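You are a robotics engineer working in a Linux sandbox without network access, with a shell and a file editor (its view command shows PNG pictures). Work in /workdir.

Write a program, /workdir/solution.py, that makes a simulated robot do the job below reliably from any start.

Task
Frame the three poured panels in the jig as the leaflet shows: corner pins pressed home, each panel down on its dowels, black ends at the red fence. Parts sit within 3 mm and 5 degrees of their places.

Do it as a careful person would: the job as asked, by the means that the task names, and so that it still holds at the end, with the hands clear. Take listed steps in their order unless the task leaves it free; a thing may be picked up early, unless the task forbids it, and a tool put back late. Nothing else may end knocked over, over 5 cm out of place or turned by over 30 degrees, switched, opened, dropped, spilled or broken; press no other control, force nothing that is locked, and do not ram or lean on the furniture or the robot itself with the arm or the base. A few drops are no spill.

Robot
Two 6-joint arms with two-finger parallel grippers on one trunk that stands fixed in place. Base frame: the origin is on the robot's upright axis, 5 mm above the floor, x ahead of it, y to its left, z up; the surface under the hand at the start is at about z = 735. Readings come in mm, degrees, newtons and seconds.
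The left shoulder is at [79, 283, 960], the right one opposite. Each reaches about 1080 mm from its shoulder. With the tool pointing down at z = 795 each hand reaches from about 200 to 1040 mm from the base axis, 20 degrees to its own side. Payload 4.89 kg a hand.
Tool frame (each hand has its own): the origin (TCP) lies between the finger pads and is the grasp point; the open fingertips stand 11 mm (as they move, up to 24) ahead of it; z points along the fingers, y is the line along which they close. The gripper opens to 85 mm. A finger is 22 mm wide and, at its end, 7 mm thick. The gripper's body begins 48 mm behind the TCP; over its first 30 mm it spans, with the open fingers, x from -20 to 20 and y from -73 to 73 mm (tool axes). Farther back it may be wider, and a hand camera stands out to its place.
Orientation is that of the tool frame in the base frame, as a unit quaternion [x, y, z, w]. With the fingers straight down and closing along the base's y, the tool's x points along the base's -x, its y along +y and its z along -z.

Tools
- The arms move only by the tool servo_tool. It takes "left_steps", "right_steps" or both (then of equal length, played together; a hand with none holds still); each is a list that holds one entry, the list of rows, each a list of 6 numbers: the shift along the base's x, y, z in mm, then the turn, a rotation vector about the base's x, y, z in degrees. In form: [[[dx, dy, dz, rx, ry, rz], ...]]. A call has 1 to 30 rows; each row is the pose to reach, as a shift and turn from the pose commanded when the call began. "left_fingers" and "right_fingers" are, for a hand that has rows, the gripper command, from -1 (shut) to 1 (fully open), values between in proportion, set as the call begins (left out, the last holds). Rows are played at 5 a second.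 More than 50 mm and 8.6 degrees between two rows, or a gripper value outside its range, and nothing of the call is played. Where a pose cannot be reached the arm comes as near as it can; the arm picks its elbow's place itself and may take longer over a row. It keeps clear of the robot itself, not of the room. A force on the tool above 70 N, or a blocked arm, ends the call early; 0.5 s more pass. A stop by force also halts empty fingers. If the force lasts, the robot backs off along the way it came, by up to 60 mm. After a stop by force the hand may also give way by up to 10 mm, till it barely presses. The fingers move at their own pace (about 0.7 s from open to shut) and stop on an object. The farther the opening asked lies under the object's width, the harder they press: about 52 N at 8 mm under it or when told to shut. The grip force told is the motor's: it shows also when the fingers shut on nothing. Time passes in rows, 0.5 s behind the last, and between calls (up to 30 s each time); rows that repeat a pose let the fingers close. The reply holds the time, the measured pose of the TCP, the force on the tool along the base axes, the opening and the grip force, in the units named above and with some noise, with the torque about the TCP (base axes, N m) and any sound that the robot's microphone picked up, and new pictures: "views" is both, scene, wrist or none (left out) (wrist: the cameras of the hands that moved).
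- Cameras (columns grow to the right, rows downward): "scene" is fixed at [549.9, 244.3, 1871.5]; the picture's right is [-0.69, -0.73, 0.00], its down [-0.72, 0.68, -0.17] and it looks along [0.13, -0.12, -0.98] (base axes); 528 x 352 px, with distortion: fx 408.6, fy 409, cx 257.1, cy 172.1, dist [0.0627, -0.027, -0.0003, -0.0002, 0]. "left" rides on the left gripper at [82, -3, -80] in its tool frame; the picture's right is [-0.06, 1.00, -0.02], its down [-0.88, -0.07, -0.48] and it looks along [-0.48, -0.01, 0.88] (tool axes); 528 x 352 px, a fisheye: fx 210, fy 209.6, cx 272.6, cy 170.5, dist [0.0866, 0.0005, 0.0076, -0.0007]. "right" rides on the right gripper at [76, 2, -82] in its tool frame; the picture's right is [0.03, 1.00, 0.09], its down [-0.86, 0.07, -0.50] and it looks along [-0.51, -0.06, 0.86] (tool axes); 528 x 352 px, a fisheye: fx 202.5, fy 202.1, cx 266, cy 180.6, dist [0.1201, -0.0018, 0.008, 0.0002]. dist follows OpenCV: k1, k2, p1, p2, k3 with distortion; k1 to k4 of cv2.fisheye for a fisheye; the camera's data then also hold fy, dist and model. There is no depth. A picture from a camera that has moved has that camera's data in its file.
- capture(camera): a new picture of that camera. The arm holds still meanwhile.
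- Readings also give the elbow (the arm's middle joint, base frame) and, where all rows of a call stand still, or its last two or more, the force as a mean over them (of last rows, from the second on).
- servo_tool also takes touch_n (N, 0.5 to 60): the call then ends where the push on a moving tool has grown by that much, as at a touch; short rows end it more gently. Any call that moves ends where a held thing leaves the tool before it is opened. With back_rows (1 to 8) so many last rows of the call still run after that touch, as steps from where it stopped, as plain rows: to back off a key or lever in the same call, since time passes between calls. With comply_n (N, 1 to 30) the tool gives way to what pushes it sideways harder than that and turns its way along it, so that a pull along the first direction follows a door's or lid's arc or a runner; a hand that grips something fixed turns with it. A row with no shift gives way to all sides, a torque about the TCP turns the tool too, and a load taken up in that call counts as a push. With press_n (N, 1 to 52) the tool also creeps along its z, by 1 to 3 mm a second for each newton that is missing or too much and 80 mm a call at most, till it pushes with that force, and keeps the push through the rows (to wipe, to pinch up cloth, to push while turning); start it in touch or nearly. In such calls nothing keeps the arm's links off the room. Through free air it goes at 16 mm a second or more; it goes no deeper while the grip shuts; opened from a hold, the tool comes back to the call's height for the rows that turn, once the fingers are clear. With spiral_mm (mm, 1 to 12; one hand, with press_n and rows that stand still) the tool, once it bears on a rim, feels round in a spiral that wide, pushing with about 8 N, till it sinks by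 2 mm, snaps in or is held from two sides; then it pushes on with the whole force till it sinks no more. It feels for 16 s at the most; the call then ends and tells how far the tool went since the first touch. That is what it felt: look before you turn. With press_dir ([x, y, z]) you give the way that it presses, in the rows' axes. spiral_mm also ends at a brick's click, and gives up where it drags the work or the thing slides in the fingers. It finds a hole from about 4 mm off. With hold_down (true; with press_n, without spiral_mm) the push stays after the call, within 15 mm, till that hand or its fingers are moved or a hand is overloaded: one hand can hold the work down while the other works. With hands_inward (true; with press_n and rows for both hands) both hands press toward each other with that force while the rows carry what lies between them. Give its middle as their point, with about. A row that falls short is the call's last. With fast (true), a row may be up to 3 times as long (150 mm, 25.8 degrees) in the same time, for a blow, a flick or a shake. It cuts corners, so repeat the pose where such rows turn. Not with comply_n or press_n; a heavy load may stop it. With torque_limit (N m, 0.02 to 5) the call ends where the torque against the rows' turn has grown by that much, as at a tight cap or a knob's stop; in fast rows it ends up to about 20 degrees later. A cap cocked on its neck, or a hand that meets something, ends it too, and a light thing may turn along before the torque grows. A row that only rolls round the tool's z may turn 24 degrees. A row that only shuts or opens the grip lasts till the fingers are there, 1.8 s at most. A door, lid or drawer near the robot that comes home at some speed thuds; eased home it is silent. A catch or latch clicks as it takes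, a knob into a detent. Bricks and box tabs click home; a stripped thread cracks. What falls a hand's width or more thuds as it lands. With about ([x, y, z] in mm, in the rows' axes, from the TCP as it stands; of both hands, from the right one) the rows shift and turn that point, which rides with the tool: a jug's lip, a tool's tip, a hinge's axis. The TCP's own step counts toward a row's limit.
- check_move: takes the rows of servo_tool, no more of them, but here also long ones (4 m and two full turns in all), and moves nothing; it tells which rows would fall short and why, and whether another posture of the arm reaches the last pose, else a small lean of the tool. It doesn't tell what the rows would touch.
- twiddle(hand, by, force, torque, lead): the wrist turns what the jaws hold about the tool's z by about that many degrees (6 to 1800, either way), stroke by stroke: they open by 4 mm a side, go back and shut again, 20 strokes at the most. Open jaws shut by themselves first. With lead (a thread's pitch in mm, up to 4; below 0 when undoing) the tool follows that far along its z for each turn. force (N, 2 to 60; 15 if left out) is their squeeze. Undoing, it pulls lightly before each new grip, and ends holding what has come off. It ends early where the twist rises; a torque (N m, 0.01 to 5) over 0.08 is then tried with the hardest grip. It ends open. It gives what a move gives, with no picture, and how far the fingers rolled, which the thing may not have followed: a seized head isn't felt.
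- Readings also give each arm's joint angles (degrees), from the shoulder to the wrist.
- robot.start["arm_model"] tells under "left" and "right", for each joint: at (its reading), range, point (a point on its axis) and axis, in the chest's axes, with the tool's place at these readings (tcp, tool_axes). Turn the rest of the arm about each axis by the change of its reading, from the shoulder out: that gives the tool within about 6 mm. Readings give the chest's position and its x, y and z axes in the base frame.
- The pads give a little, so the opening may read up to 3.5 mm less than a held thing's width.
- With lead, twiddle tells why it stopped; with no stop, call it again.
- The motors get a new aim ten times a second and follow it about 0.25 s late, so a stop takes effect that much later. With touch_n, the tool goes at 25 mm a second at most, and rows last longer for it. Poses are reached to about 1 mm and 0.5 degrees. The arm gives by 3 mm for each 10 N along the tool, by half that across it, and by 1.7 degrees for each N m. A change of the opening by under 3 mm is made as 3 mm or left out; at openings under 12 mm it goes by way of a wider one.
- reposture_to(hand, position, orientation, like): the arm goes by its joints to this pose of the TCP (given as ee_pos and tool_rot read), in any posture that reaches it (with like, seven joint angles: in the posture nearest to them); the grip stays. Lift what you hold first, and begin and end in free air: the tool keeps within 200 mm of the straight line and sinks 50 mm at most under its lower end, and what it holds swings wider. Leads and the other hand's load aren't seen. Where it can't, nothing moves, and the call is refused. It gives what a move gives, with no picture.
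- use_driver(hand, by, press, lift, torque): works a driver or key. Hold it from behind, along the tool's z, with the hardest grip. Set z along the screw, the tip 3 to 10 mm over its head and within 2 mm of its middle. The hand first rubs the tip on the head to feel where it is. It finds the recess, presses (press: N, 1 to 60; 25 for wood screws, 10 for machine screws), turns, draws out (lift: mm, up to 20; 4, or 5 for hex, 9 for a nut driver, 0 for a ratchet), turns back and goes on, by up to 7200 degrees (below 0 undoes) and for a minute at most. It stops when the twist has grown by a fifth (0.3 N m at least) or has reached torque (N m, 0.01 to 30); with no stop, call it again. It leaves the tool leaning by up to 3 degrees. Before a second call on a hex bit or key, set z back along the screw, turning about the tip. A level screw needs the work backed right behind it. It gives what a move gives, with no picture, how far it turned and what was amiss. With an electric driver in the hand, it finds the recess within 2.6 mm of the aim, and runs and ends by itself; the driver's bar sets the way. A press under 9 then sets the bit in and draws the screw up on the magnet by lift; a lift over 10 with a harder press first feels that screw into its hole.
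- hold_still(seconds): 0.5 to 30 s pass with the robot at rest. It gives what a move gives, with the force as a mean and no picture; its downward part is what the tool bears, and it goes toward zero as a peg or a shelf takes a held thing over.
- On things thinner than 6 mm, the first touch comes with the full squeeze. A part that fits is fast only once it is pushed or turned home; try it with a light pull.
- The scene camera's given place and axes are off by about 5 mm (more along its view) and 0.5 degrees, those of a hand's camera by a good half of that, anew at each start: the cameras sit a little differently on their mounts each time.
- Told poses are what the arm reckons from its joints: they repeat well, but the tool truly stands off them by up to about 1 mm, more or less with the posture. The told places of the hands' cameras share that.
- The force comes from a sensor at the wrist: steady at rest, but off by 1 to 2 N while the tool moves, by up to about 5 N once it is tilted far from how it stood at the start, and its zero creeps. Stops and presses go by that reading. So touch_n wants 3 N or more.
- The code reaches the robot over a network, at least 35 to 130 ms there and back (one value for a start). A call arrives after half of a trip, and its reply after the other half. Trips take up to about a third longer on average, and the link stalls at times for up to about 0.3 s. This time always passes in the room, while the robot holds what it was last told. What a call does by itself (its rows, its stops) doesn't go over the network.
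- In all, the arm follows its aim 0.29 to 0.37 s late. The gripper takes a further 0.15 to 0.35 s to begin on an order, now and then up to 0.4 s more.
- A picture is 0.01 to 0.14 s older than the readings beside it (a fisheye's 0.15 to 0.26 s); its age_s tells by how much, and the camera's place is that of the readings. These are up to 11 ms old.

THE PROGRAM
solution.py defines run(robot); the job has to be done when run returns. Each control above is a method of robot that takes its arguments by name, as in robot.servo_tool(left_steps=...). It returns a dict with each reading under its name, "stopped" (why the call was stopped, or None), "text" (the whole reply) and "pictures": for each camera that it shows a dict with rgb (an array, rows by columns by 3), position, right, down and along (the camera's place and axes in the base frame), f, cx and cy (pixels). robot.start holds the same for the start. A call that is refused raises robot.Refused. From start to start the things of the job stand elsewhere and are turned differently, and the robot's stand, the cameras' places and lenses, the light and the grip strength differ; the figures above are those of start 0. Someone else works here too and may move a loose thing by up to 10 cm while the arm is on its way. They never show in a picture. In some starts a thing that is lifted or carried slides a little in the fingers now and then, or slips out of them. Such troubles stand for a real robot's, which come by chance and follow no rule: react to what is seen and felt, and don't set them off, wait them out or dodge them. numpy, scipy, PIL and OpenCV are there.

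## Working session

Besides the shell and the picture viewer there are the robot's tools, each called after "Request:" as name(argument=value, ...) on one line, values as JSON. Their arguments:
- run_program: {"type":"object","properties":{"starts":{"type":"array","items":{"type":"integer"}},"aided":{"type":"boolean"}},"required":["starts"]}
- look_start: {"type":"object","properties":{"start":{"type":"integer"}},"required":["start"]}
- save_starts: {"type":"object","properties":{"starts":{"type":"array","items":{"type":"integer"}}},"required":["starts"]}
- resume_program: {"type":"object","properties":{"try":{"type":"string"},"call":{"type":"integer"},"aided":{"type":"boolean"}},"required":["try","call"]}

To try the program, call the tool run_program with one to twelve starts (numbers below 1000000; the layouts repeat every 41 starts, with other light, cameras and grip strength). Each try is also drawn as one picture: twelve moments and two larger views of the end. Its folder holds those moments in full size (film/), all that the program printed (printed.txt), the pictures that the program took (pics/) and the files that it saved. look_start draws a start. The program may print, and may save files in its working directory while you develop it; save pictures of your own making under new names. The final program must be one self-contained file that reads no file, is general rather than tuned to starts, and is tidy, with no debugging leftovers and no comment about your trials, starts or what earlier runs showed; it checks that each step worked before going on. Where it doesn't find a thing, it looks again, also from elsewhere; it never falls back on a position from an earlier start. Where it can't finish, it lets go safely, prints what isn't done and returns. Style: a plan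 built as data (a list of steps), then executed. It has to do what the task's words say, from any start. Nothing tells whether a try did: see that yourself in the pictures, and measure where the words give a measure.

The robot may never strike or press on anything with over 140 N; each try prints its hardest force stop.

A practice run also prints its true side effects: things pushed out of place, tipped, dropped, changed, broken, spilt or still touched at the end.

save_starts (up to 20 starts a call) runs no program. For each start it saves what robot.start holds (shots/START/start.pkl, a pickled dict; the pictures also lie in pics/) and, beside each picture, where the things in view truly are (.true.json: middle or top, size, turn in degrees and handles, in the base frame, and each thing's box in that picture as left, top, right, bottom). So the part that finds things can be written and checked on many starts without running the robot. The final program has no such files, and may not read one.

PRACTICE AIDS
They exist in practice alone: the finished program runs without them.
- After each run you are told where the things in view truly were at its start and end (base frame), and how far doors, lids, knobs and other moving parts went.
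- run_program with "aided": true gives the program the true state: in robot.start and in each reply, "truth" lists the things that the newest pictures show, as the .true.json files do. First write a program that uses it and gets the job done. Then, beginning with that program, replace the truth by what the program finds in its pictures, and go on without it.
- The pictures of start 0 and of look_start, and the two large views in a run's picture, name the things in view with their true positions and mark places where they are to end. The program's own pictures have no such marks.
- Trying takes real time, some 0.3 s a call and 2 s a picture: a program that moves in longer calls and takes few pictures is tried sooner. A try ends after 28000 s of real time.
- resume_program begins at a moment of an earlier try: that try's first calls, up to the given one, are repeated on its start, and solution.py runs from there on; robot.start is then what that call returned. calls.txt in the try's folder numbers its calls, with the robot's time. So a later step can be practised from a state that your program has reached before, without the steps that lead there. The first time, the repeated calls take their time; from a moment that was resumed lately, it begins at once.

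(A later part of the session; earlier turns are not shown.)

```bash
cd /workdir && cat src/g_job.py
```

```text
# ---------------------------------------------------------------- taking parts and seating them

@dataclass(frozen=True)
class Seat:
    """A part's place in the jig, at the kit's nominal size."""
    kind: str
    place: tuple
    yaws: tuple                 # the ways round that the part may go in
    slot: int = None            # a panel's place in the leaflet's order

    def poses(self, scale):
        upright = turn([0, 90, 0]) if self.kind == "pin" else np.eye(3)
        return [pose(np.multiply(self.place, scale), turn(UP * yaw) @ upright) for yaw in self.yaws]


@dataclass
class Grip:
    pose: np.ndarray            # the tool's pose in the part's frame
    width: float
    cost: float
    final: bool = True          # whether the part can be seated from it, or has to be set down and taken anew
    gap: float = 9.0            # how much wider the fingers are as they come down
    grounded: bool = False      # whether the fingertips feel for the ground first


def finger_pose(corner, yaw, pitch, width):
    """The tool's pose that puts the lowest edge of the fingertips at this corner."""
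    axes = tool_axes(yaw, pitch)
    return pose(corner - axes @ (-11 * np.sign(pitch), 0, tip_length(width)), axes)


# Where bars and panels are held: best distance from the middle, place across, fingertips' height, width.
HOLDS = {"long bar": (35, -15.1, 9, 22), "short bar": (15, 0, 7.5, 22), "panel": (0, 0, 6, 50)}


def block_grips(part, scale):
    best, across, height, width = np.multiply(HOLDS[part.kind], scale)
    if part.toppled:
        best, height, width = 0, part.shape.high[2] - 9, 2 * part.shape.high[1]
    for yaw, ahead, pitch, roll in itertools.product((0, 180), best + 17.5 * scale * np.arange(-7, 5),
                                                     range(-30, 50, 10), (0, 15, -15, 28, -28)):
        if abs(ahead) < part.shape.boxes[0, 1, 0] - 10:
            middle = ahead * level(yaw) + (0, across, height)
            T = finger_pose(-10 * np.sign(pitch) * level(yaw), yaw, pitch, width)
            final = abs(ahead) < 56 * scale and pitch < 35 and not (roll or part.toppled)
            cost = abs(ahead - best) / 2 + abs(pitch - 9) + 3 * abs(roll) + 100 * (not final)
            yield Grip(pose(middle, turn([roll, 0, 0])) @ T, width, cost, final, 9 + abs(roll) / 3)


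def pin_grips(part, on_plate):
    """A standing pin is taken from above. A lying one is taken aslant by the top of its head, so that
    it can be turned upright; for that it is first laid on the jig's plate, where there is room.
    One that stands on its head is taken aslant by its shank, to be laid there too."""
    shape, width = part.shape, 2 * part.shape.radius
    levelled = inverse(part.pose) @ flat_pose(part.place, heading(part.pose[:3, 1]) - 90)
    if part.pose[2, 0] < -0.7:
        for yaw, ahead, pitch in itertools.product(range(0, 360, 15), (0, 5, -5), (0, -12, 12)):
            corner = (1.2 - shape.half_head) * UP + (ahead - 10 * np.sign(pitch)) * level(yaw)
            yield Grip(levelled @ finger_pose(corner, yaw, pitch, width), width, abs(pitch) + abs(ahead))
        return
    if part.pose[2, 0] > 0.7:
        for yaw, pitch in itertools.product(range(0, 360, 15), (45, -45)):
            T = finger_pose(0.6 * shape.half_head * UP - np.sign(pitch) * 9 * level(yaw), yaw, pitch, 2 * shape.shank)
            yield Grip(levelled @ T, 2 * shape.shank, 100, False, 15)
        return
    ground = (1.3 - shape.radius) * UP
    for pitch in (56, 50, 44) if on_plate else ():
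        T = finger_pose(ground - (0.7 * shape.half_head, 0, 0), 0, pitch, width)
        yield Grip(levelled @ T, width, 56 - pitch, gap=11, grounded=True)
    for yaw, ahead, pitch in itertools.product(range(0, 360, 15), (0, 4, -4, 8, -8), (0, -15, 15)):
        across = shape.solids @ level(yaw + 90)
        middle = (across.min() + across.max()) / 2 * level(yaw + 90)
        T = finger_pose(ground + middle + (ahead + level(yaw)[0] - 10 * np.sign(pitch)) * level(yaw), yaw, pitch, width)
        askew = (0, 4, 25, 20, 14, 12, 10)[int(abs(wrap(2 * yaw))) // 30]       # square or endwise holds best
        yield Grip(levelled @ T, np.ptp(across), 100 + askew + abs(ahead) + abs(pitch), False, 8, True)


# Heights of a held part over its seat: below the first it is in, above the second it may ride on a rim,
# and below the third it may merely be a tight fit.
HEIGHTS = {"long bar": (2.3, 0.85, 0), "short bar": (3.6, 2.8, 0), "panel": (3.5, 3.5, 7), "pin": (8.5, 14.2, 14.2)}


class Job(Bench):
    """The handling of the parts."""

    def __init__(self, robot):
        super().__init__(robot)
        self.grip = None            # how the held part is held
        self.source = None          # the tool's pose where it was taken
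        self.vacated = []           # places from which parts were taken

    def can_reach(self, T):
        return self.is_free(T) and self.is_free(self.raised(T))

    def can_put(self, T, part, grip):
        proud = 7 if part.kind == "pin" and grip.final else 1.5
        return self.can_reach(T) and self.clearance(shifted(T, proud * UP), grip.width + 4, part) > 0.3

    def goals(self, part, grip, seat):
        """Poses in the jig's frame to bring the part to, the best first: its seat, or else the middle of the plate."""
        def by_ease(goals, grip):
            return sorted(goals, key=lambda goal: self.strain(self.jig.pose @ goal @ grip.pose))

        if grip.final:
            return by_ease(seat.poses(self.scale), grip)
        if part.toppled:
            return by_ease([inverse(self.jig.pose) @ T for T in self.tipping_poses(part)], grip)
        if part.kind != "pin":
            return by_ease([flat_pose(0 * UP, yaw) for yaw in (0, 180) if part.kind != "panel"], grip)
        aslant = next(pin_grips(Part("pin", part.shape, pose()), True))
        fingers_down = pose(axes=turn([-np.degrees(np.arctan2(grip.pose[1, 2], -grip.pose[2, 2])), 0, 0]))
        goals = [flat_pose(part.shape.radius * UP + 8 * level(yaw), yaw) for yaw in range(0, 360, 15)]
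        return [goal @ fingers_down for goal in by_ease(goals, aslant)
                if self.can_put(shifted(self.jig.pose @ goal @ aslant.pose, -5 * UP), part, aslant)]

    def tipping_poses(self, part):
        """Poses over free ground in which a toppled bar leans so far that it falls onto its next face."""
        length, width, height = part.shape.high
        leaning = pose((width + 4 + 12 * (2 * width > height)) * UP, turn([heading((height, 2 * width)) + 13, 0, 0]))
        room = np.array([(x, y, 14) for x in np.linspace(-length, length, 15) for y in (-25, -10, 5)])
        spots = [flat_pose(place, yaw) for place in (part.place, *self.vacated) for yaw in range(0, 360, 15)]
        return [T @ leaning for T in spots if self.distance(apply(T, room), part).min() > 10]

    def strain(self, T):
        """How near the joints come to their limits at this pose."""
        angles = self.arm.posture(T)[0]
        return (((angles - JOINT_RANGES.mean(1)) / np.ptp(JOINT_RANGES, axis=1)) ** 4).sum()

    def choose(self, part, seat):
        """The best grip that is possible both where the part lies and where it goes, and that goal."""
        grips = pin_grips(part, self.is_on_plate(part.place)) if part.kind == "pin" else block_grips(part, self.scale)

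        def cost(grip):
            T = part.pose @ grip.pose
            room = self.clearance(shifted(T, 2 * UP), grip.width + grip.gap, part) if self.can_reach(T) else -np.inf
            if room < -6:
                return np.inf
            fingers = [apply(other.pose, [(0, side * other.width / 2, 20) for side in (-1, 1)])
                       for other in (grip, *part.failed_grips)]
            apart = [min(abs(fingers[0] - other).sum(), abs(fingers[0] - other[::-1]).sum()) for other in fingers[1:]]
            return (grip.cost + sum(max(0.0, 14 - distance / 2) for distance in apart)
                    + 20 * self.strain(T) + 15 * max(0.0, 2.5 - room))

        for price, grip in sorted(((cost(grip), grip) for grip in grips), key=lambda item: item[0]):
            for goal in self.goals(part, grip, seat) if price < np.inf else ():
                if self.can_put(self.jig.pose @ goal @ grip.pose, part, grip):
                    return grip, goal
        return None, None

    def suits_other_arm(self, part, seat, grip):
        """Whether the idle arm can go on with a part where the working one, with this grip, gets no further."""
        if grip and (grip.final or part.toppled or not self.is_on_plate(part.place)):
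            return False
        other = copy.copy(self)
        other.arm = self.idle
        other_grip, _ = other.choose(part, seat)
        return other_grip is not None and (other_grip.final or grip is None)

    def pick(self, part, grip):
        arm, T = self.arm, part.pose @ grip.pose
        trace("pick", part.kind, grip.pose, grip.cost, grip.final)
        part.failed_grips.append(grip)
        self.travel(shifted(T, 22 * UP if part.kind == "pin" else 16 * UP), grip.width + grip.gap)
        if arm.feel(shifted(T, -4 * UP * grip.grounded), 2.5):
            trace("touched", arm.tool[2, 3] - T[2, 3])
            if arm.tool[2, 3] > T[2, 3] + (4 if grip.grounded else 3):
                raise Setback(f"the fingers met something beside the {part.kind}")
            arm.shift(1.0 * UP)
        arm.fingers(0)
        self.held, self.grip, self.source = part, grip, arm.aim
        self.in_hand = inverse(grip.pose @ pose(apply(inverse(T), arm.tool[:3, 3]) * (1, 0, 1)))
        trace("gripped", arm.opening, grip.width)
        self.check_grip()
        part.failed_grips.pop()
        self.vacated.append(part.place)
        for other in self.parts:
            other.hemmed_in = False

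    def check_grip(self):
        width = self.grip.width
        least, most = (width - 3.5, width + 2) if self.grip.final else (3, width + 8)
        if not least < self.arm.opening < most:
            raise Setback(f"the {self.held.kind} is not square between the fingers")

    def carry(self, T):
        """Bring the held part to this pose."""
        self.travel(T @ inverse(self.in_hand))
        self.check_grip()

    def let_go(self):
        arm, part = self.arm, self.held
        part.pose = arm.tool @ self.in_hand
        arm.fingers(max(arm.opening, self.grip.width) + 8)
        self.held = None
        if part.toppled:            # draw the lower finger out from under it
            arm.shift(-24 * arm.tool[:3, 2], 4)
            part.pose = flat_pose(apply(part.pose, (0, -8, 12)) - 4 * UP, heading(part.pose[:3, 0]))
        arm.shift(24 * UP, 12)

    def set_down(self, T):
        self.carry(shifted(T, 14 * UP))
        self.arm.feel(shifted(self.arm.aim, (-36 if self.held.toppled else -22) * UP))
        if self.held.toppled:
            self.arm.shift(2 * UP)
        self.let_go()

    def measure_in_hand(self, view, search):
        """Find how the held part sits. It may have slid down, but only a panel is wide enough to show how far."""
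        part, T = self.held, self.arm.tool @ self.in_hand
        slides = (0, 4, 8) if part.kind == "panel" else (0,)
        spread, scan, least = [search, 0.4, 0.25, 0.5 * len(slides), 0.1, 0.3], (search, 0, 0), 0.35
        if part.kind == "pin":
            spread, scan, least = [0.5, 0.5, 2, 1, 0.1, 3], 0, 0.5
        fits = [fit_pose(part.shape, shifted(T, -slid * UP), [view], spread, scan) for slid in slides]
        found, fit = fits[np.argmax([fit.support - 0.04 * i for i, (_, fit) in enumerate(fits)])]
        trace("in hand", inverse(T) @ found, [round(float(f.support), 2) for _, f in fits], fit.ends)
        if fit.support > least:
            self.in_hand = inverse(self.arm.tool) @ found

    def take_aim(self, goal, search):
        """Measure the jig and the held part in one picture; gives the tool's pose that seats the part."""
        arm, part = self.arm, self.held
        for _ in range(3):
            self.carry(shifted(self.jig.pose @ goal, (22 if part.kind == "pin" else 15) * self.scale * UP))
            view, part.pose = arm.view(), arm.tool @ self.in_hand
            if self.follow_jig([view]):
                break
        trace("_aim", part.kind, part.pose, self.jig.pose, goal)
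        self.measure_in_hand(view, search)
        home = self.jig.pose @ goal
        if part.kind == "pin":
            hole = spot_hole(view, home[:3, 3] - part.shape.half_head * UP, apply(part.pose, part.shape.solids))
            error = (hole - home[:3, 3]) * (1, 1, 0)
            home = shifted(home, error * np.interp(np.linalg.norm(error), (1.5, 2.5), (0.4, 1)))
        return home @ inverse(self.in_hand)

    def twisting(self):
        """Poses that turn the held pin to and fro about its axis, which eases it into a tight hole."""
        axis = apply(self.arm.tool, self.in_hand[:3, 3])
        strokes = [[flat_pose(axis, side * angle) @ pose(-axis) @ self.arm.aim for angle in (7, 14, 7, 0)]
                   for side in (1, -1)]
        return [T for stroke in strokes if all(map(self.is_free, stroke)) for T in stroke]

    def lower(self, target, seat):
        """Lower the held part into its seat, feeling round if it rides on something; tells whether it is in."""
        arm, (deep_enough, may_ride, may_bind) = self.arm, np.multiply(HEIGHTS[seat.kind], self.scale)

        def height():
            return arm.tool[2, 3] - target[2, 3]

        # A short bar comes down outside the long bars' shoulders and is slid in against them.
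        outward = self.jig.pose[:3, 0] * np.sign(seat.place[0]) * (seat.kind == "short bar")
        arm.move(shifted(target, 2.3 * outward + (height() - 2) * UP))
        unloaded = arm.push
        arm.feel(shifted(target, 2.3 * outward - 3 * UP), 1.5)
        trace("lowered", height(), inverse(target) @ arm.tool)
        if height() > may_ride and outward.any():
            arm.shift(0.5 * UP - 3.2 * outward, 1.0)
            arm.feel(shifted(arm.aim, -(height() + 3) * UP), 1.5)
            trace("slid", height())
        arm.press(10)
        if height() > may_ride:
            arm.ease()
            arm.press(10, spiral_mm=3)
            trace("spiralled", height())
        for force in (13, 16, 24, 36) if seat.kind == "pin" else (20, 30, 42):
            if deep_enough < height() < may_bind:
                arm.press(force, self.twisting() if seat.kind == "pin" else [arm.aim] * 6)
        trace("pressed", height())
        is_in = height() < deep_enough
        arm.ease()
        if is_in and seat.kind == "pin":        # let go at once or under load, it may spring out of a tight hole
            for _ in range(4):
                if arm.push > unloaded + 1.3:
                    arm.shift(1.0 * UP)
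                    trace("eased", arm.push, unloaded)
            arm.fingers(self.grip.width + 0.3)
        return is_in

    def insert(self, goal, seat):
        for search in (3, 12):
            if self.lower(self.take_aim(goal, search), seat):
                self.let_go()
                return
            self.arm.shift(8 * UP, 4)
        raise Setback(f"the {seat.kind} does not go into its seat")

    def press_pin(self, place):
        """Press on a pin's head with shut fingers until it snaps; gives how far the head then stands proud."""
        arm, top = self.arm, place + self.shapes["pin"].half_head * UP
        poses = [finger_pose(top, yaw, pitch, 0) for pitch in (0, 12, 24, 34) for yaw in range(0, 360, 15)]
        home = min(poses, key=lambda T: self.strain(T) + angle_between(T[:3, 2], -UP) + 99 * (not self.can_reach(T)))
        self.travel(shifted(home, 18 * UP), 0)
        if not arm.feel(shifted(home, -3 * UP)) or arm.tool[2, 3] - home[2, 3] > 15.5 * self.scale:
            raise Setback("the pin is not in its hole")
        trace("pin proud", arm.tool[2, 3] - home[2, 3])
        for force in (54, 60):
            arm.feel(shifted(home, -40 * UP), 1.8, force)
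            if arm.snaps:
                break
        proud = arm.tool[2, 3] - home[2, 3]
        trace("pin pressed", proud)
        arm.ease(15)
        return proud

    def seat_pose(self, part, seat):
        """The seat's pose, the way round that is nearest to the part's."""
        return min((self.jig.pose @ T for T in seat.poses(self.scale)),
                   key=lambda T: angle_between(T[:3, 0], part.pose[:3, 0]))

    def is_in(self, part, seat):
        """Whether a part, as last measured, lies in the seat; a pin need not be home yet."""
        home = self.seat_pose(part, seat)
        if part.kind == "pin":
            off = part.place - home[:3, 3]
            return part.pose[2, 0] < -0.7 and np.hypot(*off[:2]) < 4 and off[2] < 10
        ends = np.array([(0.85 * x, 0, 0) for x in (part.shape.low[0], part.shape.high[0])])
        errors = apply(inverse(home) @ part.pose, ends) - ends
        return abs(errors).max() < 2.6 and angle_between(part.pose[:3, 2], UP) < 4 and part.shades[0] <= part.shades[1]

    def inspect(self, part, seat, views):
        """Whether pictures from two sides show a bar or panel down in its seat."""
        home = self.seat_pose(part, seat)
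        trace("_inspect", part.kind, home, self.jig.pose, [(p.kind, p.pose) for p in self.seated()])
        pitch, roll = np.degrees(3.5 / part.shape.high[:2])
        guesses = [(0, 0, 0), (7, 0, 0), (3.5, 0, pitch), (3.5, 0, -pitch), (3, roll, 0), (3, -roll, 0)]
        blockers = [other for other in (self.jig, *self.seated()) if other is not part]
        fits = [fit_pose(part.shape, nudged(home, [0, 0, 0, *guess]), views, [3, 3, 1.5, 3, 1.5, 1.5], 3, blockers)
                for guess in guesses]
        part.pose, fit = fits[np.argmax([fit.support - 0.03 * (i > 0) for i, (_, fit) in enumerate(fits)])]
        trace("inspected", inverse(home) @ part.pose, [round(float(f.support), 2) for _, f in fits])
        if part.kind == "panel":
            part.shades = np.minimum(part.shades, end_shades(part.shape, part.pose, views))
        return fit.support > 0.55 and self.is_in(part, seat)

    def bring(self, seat):
        """Bring the right part into a seat; gives it, and whether it was seen to lie there already."""
        colour = "" if seat.slot is None else self.colours[seat.slot]
        for _ in range(6):
            part = self.fetchable(seat.kind, colour)
            if self.is_in(part, seat):
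                return part, True
            grip, goal = self.choose(part, seat)
            if self.suits_other_arm(part, seat, grip):
                self.change_arms()
            elif grip is None:
                part.hemmed_in = True
                raise Setback(f"there is no room to take the {part.kind}")
            elif grip.final:
                self.pick(part, grip)
                self.insert(goal, seat)
                return part, False
            else:
                self.pick(part, grip)
                self.set_down(self.jig.pose @ goal)
        raise Setback(f"no grip was found that seats the {seat.kind}")

    def fill(self, seat):
        """Fetch the part for a seat, put it in, and check that it is home."""
        if self.arm.side != "left":
            self.change_arms()
        self.arm.snaps = self.idle.snaps = 0
        part, seen = self.bring(seat)
        if seat.kind == "pin":
            part.pose = self.seat_pose(part, seat)
            proud = self.press_pin(part.place)
            is_home = proud < 2.5 if self.arm.snaps else seen and proud < 1
        elif not (is_home := seen):
            views = self.close_views(part)
            self.follow_jig(views)
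            is_home = self.inspect(part, seat, views)
        if not is_home:
            raise Setback(f"the {seat.kind} is not down in its seat")
        part.seat = seat

    def check_panels(self):
        """Look at the finished frame, and seat anew any panel that is no longer down."""
        panels = [part for part in self.seated() if part.kind == "panel"]
        views = [self.look(self.jig.place, 200, heading(self.jig.pose[:3, 0]), pitch, 85) for pitch in (-26, 24)]
        self.follow_jig(views)
        for part in panels:
            if not self.inspect(part, part.seat, views):
                part.seat = None
        for step in PLAN:
            if step.action is Job.fill and all(part.seat != step.arguments[0] for part in self.parts):
                self.fill(*step.arguments)

    def recover(self):
        """After a setback, put back what is still held and lift the hand clear."""
        arm = self.arm
        if self.held:
            arm.fingers(0)
            if arm.opening < 3:
                self.parts.remove(self.held)
                self.lost_at = arm.tool[:3, 3]
            elif np.linalg.norm(arm.tool[:3, 3] - self.source[:3, 3]) > 5:
                self.travel(shifted(self.source, 14 * UP))
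                arm.feel(shifted(self.source, -4 * UP))
            self.let_go()
        arm.move(self.raised(arm.aim), 20)

    def withdraw(self):
        """Set down whatever is still held, and take the open hand well clear."""
        if self.held:
            self.arm.feel(shifted(self.arm.aim, (self.table - self.arm.aim[2, 3]) * UP), 4)
            self.let_go()
        if self.jig:
            self.look(self.jig.place, 330, 180, 0, 85)


# ---------------------------------------------------------------- the plan

@dataclass(frozen=True)
class Step:
    name: str
    action: object
    arguments: tuple = ()
    tries: int = 3


def seating(name, *seat, **options):
    return Step(f"seat the {name}", Job.fill, (Seat(*seat, **options),), tries=8)


PLAN = [
    Step("park the idle arm", Job.park_idle_arm),
    Step("find the jig", Job.find_jig),
    Step("read the leaflet", Job.find_leaflet),
    Step("measure the jig", Job.calibrate),
    Step("take stock of the parts", Job.take_stock),
    seating("long bar at the fence", "long bar", (0, -76.2, 0), (0,)),
    seating("far long bar", "long bar", (0, 76.2, 0), (180,)),
    seating("left short bar", "short bar", (-124, 0, 0), (90, 270)),
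    seating("right short bar", "short bar", (124, 0, 0), (90, 270)),
    *(seating(f"{row} {side} pin", "pin", (x, y, 22), range(0, 360, 15))
      for side, x in (("left", -124), ("right", 124)) for row, y in (("near", -91), ("far", 91))),
    *(seating(f"{side} panel", "panel", (x, 0, 7), (90,), slot=slot)
      for slot, (side, x) in enumerate((("left", -70), ("middle", 0), ("right", 70)))),
    Step("check the panels", Job.check_panels),
    Step("withdraw the hand", Job.withdraw),
]


def attempt(job, step):
    """Do a step, recovering from setbacks; tells whether it worked."""
    for _ in range(step.tries):
        trace("STEP", step.name)
        try:
            step.action(job, *step.arguments)
            return True
        except (Setback, job.robot.Refused) as setback:
            print(f"Setback ({step.name}): {setback}")
            trace("SETBACK", setback)
        for _ in range(2):
            try:
                job.recover()
                break
            except (Setback, job.robot.Refused) as setback:
                print(f"Setback while recovering: {setback}")
    return False


def run(robot):
    job = Job(robot)
    for done, step in enumerate(PLAN):
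        if not attempt(job, step):
            attempt(job, PLAN[-1])
            print("Not done:", "; ".join(left.name for left in PLAN[done:]))
            return
    print("Done: the frame is pinned and the three panels are seated.")
```

```bash
cd /workdir && cat src/f_bench.py
```

```text
# ---------------------------------------------------------------- the workbench and the way round it

@dataclass(eq=False)
class Part:
    kind: str
    shape: object
    pose: np.ndarray
    colour: str = ""
    seat: object = None                                             # where it is seated, once it is
    shades: np.ndarray = field(default_factory=lambda: np.full(2, 3.0))     # of a panel's ends
    toppled: bool = False                                           # a short bar on its side or its back
    hemmed_in: bool = False                                         # no grip was found where it lies
    failed_grips: list = field(default_factory=list)

    @property
    def place(self):
        return self.pose[:3, 3]


TABLE_Z = 735.0         # roughly, until it is measured on the jig
OVERHEAD = 1075.0       # a TCP height that clears everything on the table
CANDIDATES = {"long bar": 2, "short bar": 3, "panel": 1, "pin": 6}      # the most that are kept in mind, by colour
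SURE = 0.47             # the least quality of a fit that counts as seeing a part
DETOURS = [(0, 0, 0)] + [size * way for size in (70, 150, 250) for way in [*map(level, range(0, 360, 45)), UP]]


class Bench:
    """What is known of the things on the table, and safe moves of the working arm among them."""

    def __init__(self, robot):
        self.robot, self.arm, self.idle = robot, Arm(robot, "left"), Arm(robot, "right")
        self.table, self.scale, self.shapes = TABLE_Z, 1.0, {}
        self.jig = self.leaflet = self.board = None
        self.parts, self.wide_views = [], []
        self.colours = ()           # of the panels, in the leaflet's order
        self.decoys = []            # kinds and places of supposed parts that a close look ruled out
        self.held = None            # the part in the fingers
        self.in_hand = None         # its pose in the tool frame
        self.lost_at = None         # where a part slipped out

    @property
    def load(self):
        """The ends of the held part, in the tool frame."""
        ends = (self.held.shape.low[0], self.held.shape.high[0]) if self.held else ()
        return [apply(self.in_hand, (x, 0, 0)) for x in ends]

    @property
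    def sideways(self):
        """The direction along the leaflet's foot, in which the parts lie beside the jig."""
        return self.leaflet.pose[:3, 0]

    @property
    def facing(self):
        """The heading from the leaflet toward its reader."""
        return heading(self.sideways) - 90

    def distance(self, points, skip=None):
        """The distance of points from the table and the things known to be on it."""
        things = [thing for thing in (self.jig, self.board, *self.parts) if thing and thing is not skip]
        return np.min([points[..., 2] - self.table,
                       *(thing.shape.distance(apply(inverse(thing.pose), points)) for thing in things)], 0)

    def clearance(self, T, opening, skip=None):
        """The room round the hand at this pose."""
        balls = hand_balls(opening)
        return (self.distance(apply(T, balls[:, :3]), skip) - balls[:, 3]).min()

    def is_free(self, T):
        """Whether the arm reaches this pose, and it and its load keep off the leaflet."""
        if not self.arm.reaches(T):
            return False
        balls = np.array([*hand_balls(40), *((*end, 30) for end in self.load)])
        centres, radii = np.vstack([apply(T, balls[:, :3]), self.arm.posture(T)[1]]), np.append(balls[:, 3], 70)
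        if self.leaflet is None:
            return (centres[:, 2] - radii).min() > OVERHEAD - 35
        return (self.leaflet.shape.distance(apply(inverse(self.leaflet.pose), centres)) > radii).all()

    def is_near(self, place):
        return np.linalg.norm((place - self.arm.base)[:2]) < 1120

    def raised(self, T):
        """The pose, lifted if need be so that the hand and its load pass over all the parts."""
        if self.leaflet is None:
            return shifted(T, UP * max(0.0, OVERHEAD - T[2, 3]))
        balls = np.array([*hand_balls(40), *((*end, -7) for end in self.load)])
        return shifted(T, UP * max(0.0, self.table + 63 - (apply(T, balls[:, :3])[:, 2] - balls[:, 3]).min()))

    def route(self, goal):
        """Poses that go up, across and down to the goal, round whatever is in the way, and come to rest."""
        arm = self.arm
        start, end = self.raised(arm.aim), self.raised(goal)
        manners = [(bulge, True) for bulge in DETOURS[:10] if self.held] + [(bulge, False) for bulge in DETOURS]
        ways = ([self.raised(T) for T in arm.line(start, end, 25 if self.held else 45, *manner)] for manner in manners)
        for across in itertools.islice((way for way in ways if all(map(self.is_free, way[:-1]))), 3):
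            poses = arm.line(arm.aim, start, 25) + across + arm.line(end, goal, 20) + [goal]
            if not arm.meets_robot(poses):
                return poses
        return None

    def travel(self, goal, opening=None):
        poses = self.route(goal)
        if not poses:
            raise Setback("no free way for the arm")
        self.arm.follow(poses, opening)

    def look(self, target, distance, yaw, pitch=0.0, opening=None):
        """A picture of the target, from the pose nearest to the one asked that the arm can take."""
        outward = np.cross(-UP, level(heading(target - self.arm.base)))
        choices = itertools.product(range(-180, 180, 30), range(-30, 50, 10), (0, 50, 100))
        for roll, lean, farther in sorted(choices, key=lambda c: abs(c[0]) + 1.5 * abs(c[1]) + c[2]):
            axes = turn(lean * outward) @ tool_axes(yaw + roll, pitch + 7)
            in_tool = (80, 0, -80) + (distance + farther) * turn([0, -7, 0])[:, 2]
            T = pose(target - axes @ in_tool, axes)
            if self.is_free(self.raised(T)) and (poses := self.route(self.raised(T))):
                self.arm.follow(poses, opening)
                return self.arm.view()
        raise Setback("no place to look from")

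    def park_idle_arm(self):
        for T in (self.raised(self.idle.aim), self.idle.ready, *self.idle.parked):
            self.idle.move(T)

    def change_arms(self):
        trace("change arms")
        self.travel(self.arm.ready)
        self.arm, self.idle = self.idle, self.arm
        self.park_idle_arm()
        for T in (self.arm.parked[0], self.arm.ready):
            self.arm.move(T)
        if not self.arm.is_calibrated:
            self.calibrate()

    def find_jig(self):
        """Find the jig roughly, from high above."""
        middle = np.array([600, 200, TABLE_Z + 12])
        self.wide_views = [View(self.robot.start["pictures"]["scene"]), self.arm.view(self.robot.start)]
        for lookout in ((0, 200, 0), (0, -250, 0), (-100, 500, 0), (200, 0, 0), (0, 0, 0)):
            for guess, score in itertools.islice(spot_jig(self.wide_views[-2:], middle, 750), 2):
                if score > 0.1 and self.is_near(guess[:3, 3]) and self.confirm_jig(guess[:3, 3]):
                    return
            view = self.look(middle + lookout, 430, 180)
            self.wide_views += [View(self.robot.capture(camera="scene")["pictures"]["scene"]), view]
        raise Setback("the jig was not found")

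    def confirm_jig(self, place):
        view = self.look(place, 420, 180)
        guess, _ = next(spot_jig([view], place, 300), (pose(place), 0))
        fits = [(*fit_pose(Shape(**KIT["jig"], scale=scale), guess @ pose((0, 108 * (scale - 1), 0)), [view],
                           [20, 20, 8, 0.1, 0.1, 0.1], 12), scale) for scale in np.arange(0.85, 1.19, 0.03)]
        T, fit, scale = max(fits, key=lambda found: found[1].support)
        trace("jig", T, fit.support, scale)
        self.wide_views.append(view)
        if fit.support > SURE:
            self.jig, self.scale = Part("jig", Shape(**KIT["jig"], scale=scale), T), scale
        return fit.support > SURE

    def find_leaflet(self):
        """Find the leaflet, to keep clear of it, and read the order of the panels."""
        for yaw in (90, 270, 0, 180):
            self.wide_views.append(self.look(self.jig.place, 420, yaw))
            for foot in itertools.islice(spot_leaflet(self.wide_views, self.jig.pose), 2):
                trace("foot", foot)
                view = self.look(apply(card_on(foot), (60, 60, 0)), 400, heading(foot[:3, 0]) - 90, -18 - yaw / 30)
                self.colours, drawing = read_leaflet(view, foot)
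                if self.colours:
                    card = card_on(foot @ pose((apply(inverse(foot), drawing)[0] - 125, 0, 0)))
                    self.leaflet = Part("leaflet", Shape([((-245, 0, -200), (245, 345, 15))]), card)
                    return
        raise Setback("the leaflet could not be read")

    def calibrate(self):
        """Measure the kit's size, the table's height and the error of the camera's mount on the jig."""
        shape, T, scale, views = self.assembly(1.0), self.jig.pose, self.scale, []
        doubt = 0.01 if self.shapes else 5
        for aside, distance, yaw, pitch in ((0, 400, 0, 0), (-60, 290, 0, -15), (60, 200, -70, 0), (0, 200, 0, -25),
                                            (-60, 200, 70, 30)):
            views.append(self.look(T[:3, 3] + aside * self.sideways, distance, self.facing + yaw, pitch, 85))
            for search in (4, 0):
                T, scale, mount_error = fit_jig_and_mount(shape, T, scale, views, search, self.unseated(), doubt)
        trace("calibrated", T, scale, mount_error, 0, self.arm.side)
        for view in views:
            view.pose = view.told @ mount_error
        supports = [fit_pose(self.assembly(scale), T, [view], [0.1] * 6, 0, self.unseated())[1].support
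                    for view in views]
        trace("by view", np.array(supports))
        if min(supports) < 0.5:                 # the jig may have been moved meanwhile
            if self.shapes:
                self.follow_jig(views[-1:])
            else:
                self.confirm_jig(self.jig.place)
            raise Setback("the jig could not be measured")
        self.move_jig(T)
        self.scale, self.table = scale, T[2, 3] - 12 * scale
        self.arm.mount_error, self.arm.is_calibrated = mount_error, True
        self.shapes = {"pin": PinShape(scale), **{kind: Shape(**sizes, scale=scale) for kind, sizes in KIT.items()}}
        self.jig.shape = self.shapes["jig"]

    def move_jig(self, T):
        motion = T @ inverse(self.jig.pose)
        for part in [self.jig, *self.seated()]:
            part.pose = motion @ part.pose

    def unseated(self):
        return [part for part in self.parts if not part.seat]

    def seated(self):
        return [part for part in self.parts if part.seat]

    def loose(self, kind, colour):
        """The loose parts of a kind that may be taken, those nearest to the jig first."""
        found = [part for part in self.unseated() if (part.kind, part.colour) == (kind, colour) and not part.hemmed_in]
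        return sorted(found, key=lambda part: np.linalg.norm(part.place - self.jig.place))

    def assembly(self, scale):
        """The jig and the bars and panels in it, as one shape."""
        members = [(KIT["jig"], pose())] + [(KIT[part.kind], part.seat.poses(1.0)[0])
                                            for part in self.seated() if part.kind in KIT]
        return Shape(*([apply(T, item) for sizes, T in members for item in sizes.get(key, ())]
                       for key in ("boxes", "holes")), scale)

    def follow_jig(self, views):
        """Measure the jig anew, since it lies loose; tells whether it was about where it had been."""
        shape, blockers = self.assembly(self.scale), self.unseated()

        def fitted(guess, pictures, search):
            return fit_pose(shape, guess, pictures, [search, search, 3, 1, 0.001, 0.001], search, blockers)

        T, fit = fitted(self.jig.pose, views, 5)
        trace("jig", inverse(self.jig.pose) @ T, fit.support, fit.ends)
        stayed = fit.support > 0.4
        for yaw in (180, 90, 270, 0):
            if fit.support > 0.4:
                break
            view = self.look(self.jig.place, 380, yaw, -10)
            guesses = [T, *(guess for guess, _ in itertools.islice(spot_moved_jig(view, shape, self.jig.pose), 3))]
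            T, fit = max((fitted(guess, [view], 12) for guess in guesses), key=lambda found: found[1].support)
            trace("jig again", inverse(self.jig.pose) @ T, fit.support, fit.ends)
        if fit.support <= 0.4:
            raise Setback("the jig is not where it was")
        self.move_jig(shifted(T, (self.jig.place[2] - T[2, 3]) * UP))
        return stayed

    def follow_board(self, views, guesses, search):
        """Take the best of these guesses for the pose of the board with the rack, if one is borne out."""
        shape, fits = self.shapes["board"], []
        for guess in guesses:
            T, fit = fit_pose(shape, guess, views, [search, search, 3, 0.01, 0.001, 0.001], search, self.parts)
            fits.append((fit.support * holes_seen(shape, T, views), T))
        quality, T = max(fits, key=lambda found: found[0], default=(0, None))
        trace("board", T, quality, [round(float(q), 2) for q, _ in fits])
        if quality > 0.35:
            self.board = Part("board", shape, T)

    def is_on_plate(self, place):
        """Whether a place is in the free middle of the jig."""
        return (abs(apply(inverse(self.jig.pose), place)[:2]) < (65, 30)).all()

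    def settle_pin(self, part, views):
        """Put a lying pin's pose on the ground. On the white plate its edges also tell if its tip hangs down."""
        shape, yaw = part.shape, heading(part.pose[:3, 0])
        depths = np.arange(0, shape.radius + 4.5, 0.25)
        solid = depths[self.distance(part.place - depths[:, None] * UP, part) <= 0]
        part.pose = flat_pose(part.place + (shape.radius - min(solid, default=shape.radius)) * UP, yaw)
        if self.is_on_plate(part.place):
            fits = [fit_pose(shape, nudged(part.pose, [0, 0, 0, 0.06 * pitch, 0, pitch]), views,
                             [2, 2, 10, 0.3, 0.01, 1.5], 2) for pitch in (0, 14)]
            T, fit = max(fits, key=lambda found: found[1].support)
            trace("settled", T, [round(float(f.support), 2) for _, f in fits])
            part.pose = T if fit.support > SURE else part.pose

    def overlaps(self, part, other):
        points = np.linspace(0.7 * part.shape.low[0], 0.7 * part.shape.high[0], 9)[:, None] * (1, 0, 0)
        points = apply(inverse(other.pose) @ part.pose, points + part.shape.boxes[0].mean(0))
        return (other.shape.distance(points) < 3).mean() > 0.35

    def measure(self, part, views, search):
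        """Fit a loose part to the pictures; gives how well they bear it out."""
        if part.kind == "pin":
            part.pose, quality = measure_pin(part.shape, part.place, views)
            return quality
        blockers = [other for other in self.parts if other is not part and not self.overlaps(part, other)]
        start, part.shape, part.toppled = part.pose, self.shapes[part.kind], False
        part.pose, quality = measure_block(part.kind, part.shape, start, views, search, blockers)
        if part.kind == "short bar" and 0.15 < quality < 0.75:
            for name, yaw in (("bar on its side", 0), ("bar on its side", 180), ("bar on its back", 0)):
                guess = flat_pose(start[:3, 3], heading(start[:3, 0]) + yaw)
                T, other = measure_block(part.kind, self.shapes[name], guess, views, search, blockers)
                trace("_variant", name, yaw, other, quality)
                if other > max(quality + 0.05 * (not part.toppled), 0.62):
                    part.shape, part.pose, part.toppled, quality = self.shapes[name], T, True, other
        if part.kind == "panel" and quality > SURE:
            shares = paint(part.shape, part.pose, views)
            part.colour = max(shares, key=shares.get)
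            part.shades = np.minimum(part.shades, end_shades(part.shape, part.pose, views))
            if part.shades[1] < part.shades[0]:
                part.pose, part.shades = part.pose @ flat_pose((0, 0, 0), 180), part.shades[::-1]
        return quality

    def recognise(self, kind, views, middle, half):
        """Add to the known parts those of this kind that the pictures show round this place."""
        shape, middle = self.shapes[kind], np.array([*middle[:2], self.table + 6])
        if abs(apply(inverse(self.jig.pose), middle)[:2]).max() < 150:
            middle += 12 * UP
        if kind == "pin":
            spots = itertools.islice(spot_pins(views, middle + 6 * UP, half), 16)
            found = [Part(kind, shape, T) for T, score in spots if score > 0.3]
        else:
            spots = [T for T, _ in itertools.islice(spot_blocks(views, kind, shape, middle, half), 8)]
            if len(shape.holes):
                spots[6:] = itertools.islice(spot_bars(views, shape, middle, half), 4)
            quality = {part: self.measure(part, views, (14, 6, 6)) for part in (Part(kind, shape, T) for T in spots)}
            found = [part for part in sorted(quality, key=quality.get, reverse=True) if quality[part] > SURE]
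        for part in found:
            known = [(other.kind, other.colour) for other in self.parts if not other.hemmed_in]
            if known.count((kind, part.colour)) < CANDIDATES[kind] and self.is_likely(part) and self.is_new(part):
                self.parts.append(part)
                trace("found", kind, part.colour, part.pose, kind == "pin" or quality[part], part.toppled)

    def is_likely(self, part):
        """Whether a supposed part lies on the table, near enough to where its kind is laid out or to the jig."""
        places = self.lookouts(part.kind)[:2 if part.kind == "pin" else 3]
        return (part.place[2] > self.table - 7 and self.is_near(part.place)
                and any(np.linalg.norm(part.place - place) < 330 for place in places))

    def is_new(self, part):
        """Whether a supposed part is none of those known, no dowel, and nothing that a close look has ruled out."""
        others = [other for other in (self.board, *self.parts) if other and other is not part]
        places = [place for kind, place in self.decoys if kind == part.kind]
        if part.kind == "pin":
            places += [other.place for other in others if other.kind == "pin"]
            places += [apply(bar.pose, np.multiply((x, 16, 13), self.scale))
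                       for bar in others if bar.kind == "long bar" for x in (-70, 0, 70)]
        elif any(self.overlaps(part, other) for other in others):
            return False
        return all(np.linalg.norm((part.place - place)[:2]) > 11 for place in places)

    def survey(self, middle, kinds, yaw=0.0, distance=390.0):
        """Look over the table round this place."""
        middle, yaw = np.array([*middle[:2], self.table]), yaw + self.facing
        views = [self.look(middle + aside * distance * level(yaw + 40), distance, yaw, 0, 85)
                 for aside in (-0.2, 0.2)]
        for kind in kinds:
            self.recognise(kind, views, middle, 0.6 * distance)
        if "panel" in kinds or "pin" in kinds:
            self.follow_board(views, itertools.islice(spot_board(views, self.shapes["board"], middle), 4), 10)

    def beside_jig(self):
        return [self.jig.place + side * 330 * self.sideways for side in (-1, 1)]

    def take_stock(self):
        for middle in reversed(self.beside_jig()):
            self.survey(middle, ("long bar", "panel", "short bar"))

    def lookouts(self, kind):
        """Places round which to search for a kind of part, the likeliest first."""
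        left, right = self.beside_jig()
        if kind == "pin" and self.board:
            return [apply(self.board.pose, (0, -120, 0)), self.jig.place, right]
        return [left, self.jig.place, right] if "bar" in kind else [right, self.jig.place, left]

    def search(self, kind, colour, places, yaws, distance):
        """Survey these places from several sides until one more such part turns up; tells whether one did."""
        known = len(self.loose(kind, colour))
        for yaw, place in itertools.product(yaws, places):
            self.survey(place, [kind], yaw, distance)
            if len(self.loose(kind, colour)) > known:
                return True
        return False

    def close_views(self, part):
        """Two pictures of a part, one from either side."""
        yaw = heading(self.arm.base - part.place)
        if part.kind != "pin":
            yaw += wrap(2 * (heading(part.pose[:3, 1]) - yaw)) / 2
        distance = 150 + 0.3 * part.shape.high[0]
        return [self.look(part.place, distance, yaw, pitch, 40) for pitch in (-26, 24)]

    def follow_neighbours(self, part, views):
        """Measure anew the loose bars and panels round a part: one may have been moved into the fingers' way."""
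        for other in self.unseated():
            if other is not part and other.kind != "pin" and np.linalg.norm(other.place - part.place) < 160:
                T, quality = measure_block(other.kind, other.shape, other.pose, views, (14, 8, 6))
                other.pose = T if quality > 0.68 else other.pose

    def examine(self, part):
        """Measure a loose part from close by; tells whether it is there."""
        views = self.close_views(part)
        if part.failed_grips:
            self.follow_neighbours(part, views)
        if part.kind != "pin":
            quality = self.measure(part, views, (10, 5, 5))
            trace("examined", part.kind, part.colour, part.pose, quality, part.shades)
            return quality > SURE
        part.pose = next(spot_pins(views, part.place, 14), (part.pose,))[0]
        quality = self.measure(part, views, 0)
        if quality > SURE and abs(part.pose[2, 0]) > 0.7:       # only a low view tells which end is up
            views.append(self.look(part.place, 150, heading(self.arm.base - part.place), -50))
            quality = self.measure(part, views, 0)
        trace("examined", part.kind, part.colour, part.pose, quality)
        if self.board and np.linalg.norm(self.board.place - part.place) < 230:
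            self.follow_board(views, [self.board.pose], 4)
        if abs(part.pose[2, 0]) < 0.7:
            self.settle_pin(part, views)
        return quality > SURE and all(np.linalg.norm((part.place - other.place)[:2]) > 8
                                      for other in self.seated() if other.kind == "pin")

    def fetchable(self, kind, colour):
        """A loose part of this kind, freshly measured. One that was lost comes first: it may lie in the way."""
        if self.lost_at is not None:
            place, self.lost_at = self.lost_at, None
            self.search(kind, colour, [place], (0, 90, -45), 250)
        for _ in range(8):
            if not (self.loose(kind, colour) or self.search(kind, colour, self.lookouts(kind), (0, 90, -45), 310)):
                break
            part = self.loose(kind, colour)[0]
            expected, is_there = part.place, False
            try:
                is_there = self.examine(part)
            finally:
                if not is_there:
                    self.parts.remove(part)
            if not is_there:
                self.decoys.append((kind, expected))
                self.search(kind, colour, [expected], (0,), 250)
            elif part.colour == colour:
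                return part
        self.decoys, self.parts = [], self.seated()
        self.take_stock()
        raise Setback(f"no {kind} was found")
```

View /workdir/runs/026_start4125/film.png

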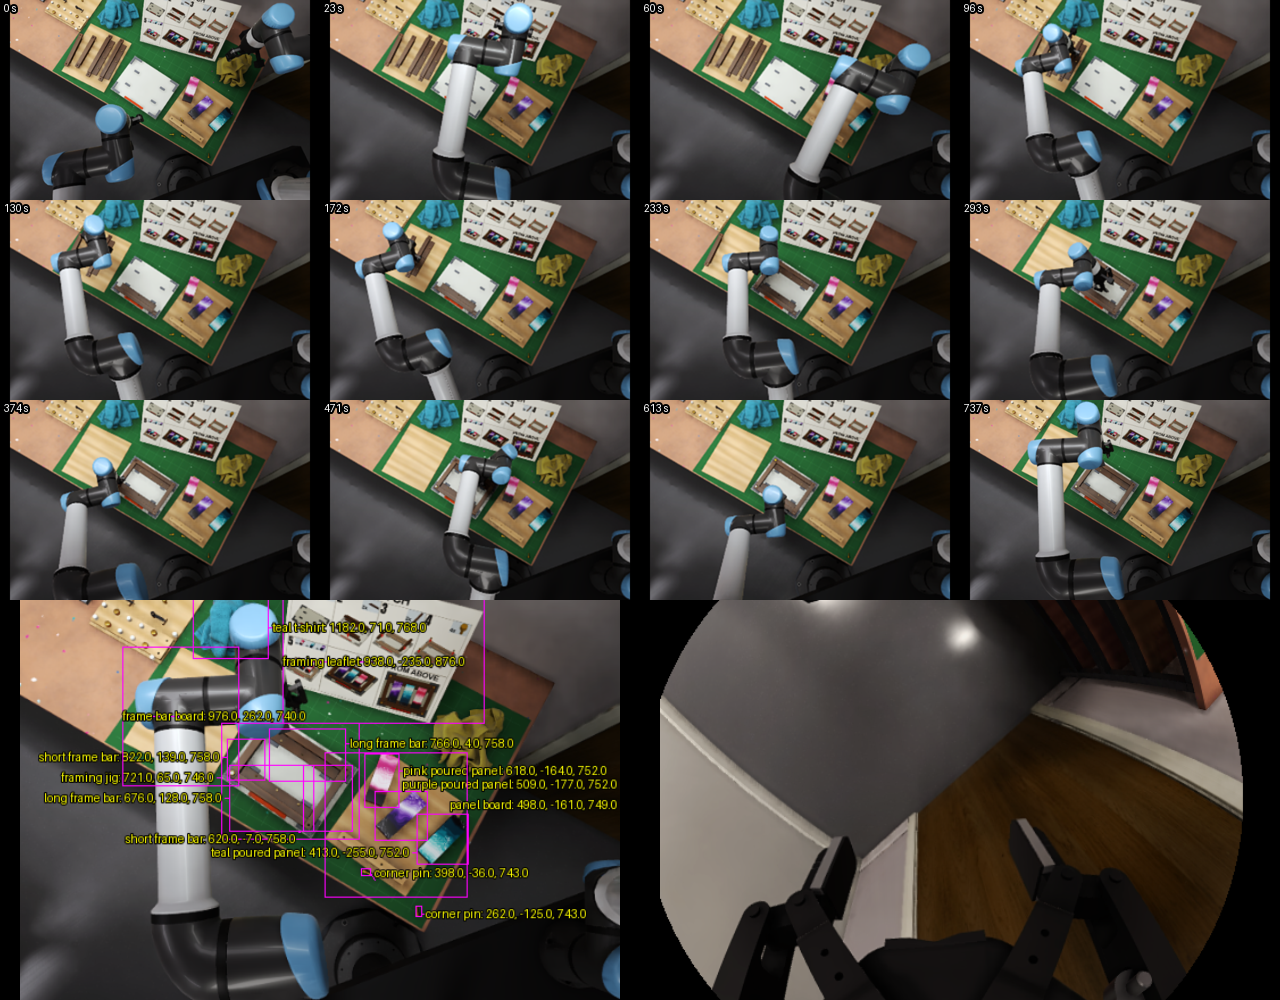

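```bash
cd /workdir && wc -l runs/026_start4125/calls.txt && tail -90 runs/026_start4125/calls.txt | cut -c1-160; ls runs/026_start4125/pics | grep png | tail -32 | tr '\n' ' '
```

```text
499 runs/026_start4125/calls.txt
410 628.2 s servo_tool
411 631.2 s servo_tool
412 632.1 s servo_tool
413 633.4 s servo_tool
414 634.3 s servo_tool
415 635.8 s servo_tool
416 636.9 s servo_tool
417 637.8 s servo_tool
418 637.9 s check_move
419 640.5 s servo_tool
420 640.6 s capture
421 640.7 s check_move
422 642.6 s servo_tool
423 642.7 s capture
424 643.6 s check_move
425 646.7 s servo_tool
426 646.8 s capture
427 646.9 s check_move
428 649.5 s servo_tool
429 649.6 s capture
430 650.3 s check_move
431 653.8 s servo_tool
432 656.8 s servo_tool
433 657.7 s servo_tool
434 659.2 s servo_tool
435 660.1 s servo_tool
436 661.6 s servo_tool
437 662.7 s servo_tool
438 663.6 s servo_tool
439 663.7 s check_move
440 666.6 s servo_tool
441 666.6 s capture
442 666.7 s check_move
443 668.6 s servo_tool
444 668.7 s capture
445 669.5 s check_move
446 672.4 s servo_tool
447 672.4 s capture
448 672.5 s check_move
449 675.2 s servo_tool
450 675.3 s capture
451 675.9 s check_move
452 679.4 s servo_tool
453 682.4 s servo_tool
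454 683.3 s servo_tool
455 684.8 s servo_tool
456 685.7 s servo_tool
457 687.0 s servo_tool
458 688.1 s servo_tool
459 689.0 s servo_tool
460 689.1 s check_move
461 692.0 s servo_tool
462 692.1 s capture
463 692.1 s check_move
464 694.0 s servo_tool
465 694.1 s capture
466 695.0 s check_move
467 697.9 s servo_tool
468 698.0 s capture
469 698.0 s check_move
470 700.8 s servo_tool
471 700.8 s capture
472 701.5 s check_move
473 705.0 s servo_tool
474 708.0 s servo_tool
475 708.9 s servo_tool
476 710.4 s servo_tool
477 711.3 s servo_tool
478 712.6 s servo_tool
479 713.7 s servo_tool
480 714.6 s servo_tool
481 714.7 s check_move
482 717.4 s servo_tool
483 717.5 s capture
484 717.5 s check_move
485 719.4 s servo_tool
486 719.5 s capture
487 720.4 s check_move
488 723.4 s servo_tool
489 723.5 s capture
490 723.6 s check_move
491 726.3 s servo_tool
492 726.4 s capture
493 727.0 s check_move
494 730.1 s servo_tool
495 732.1 s servo_tool
496 733.2 s servo_tool
497 733.2 s check_move
498 736.8 s servo_tool
499 736.8 s capture
379_left.png 382_left.png 385_left.png 398_left.png 401_left.png 404_left.png 407_left.png 420_left.png 423_left.png 426_left.png 429_left.png 442_left.png 445_left.png 448_left.png 451_left.png 463_left.png 466_left.png 470_left.png 473_left.png 485_left.png 488_left.png 491_left.png 494_left.png 507_left.png 510_left.png 513_left.png 516_left.png 528_left.png 532_left.png 535_left.png 538_left.png 545_left.png 
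```

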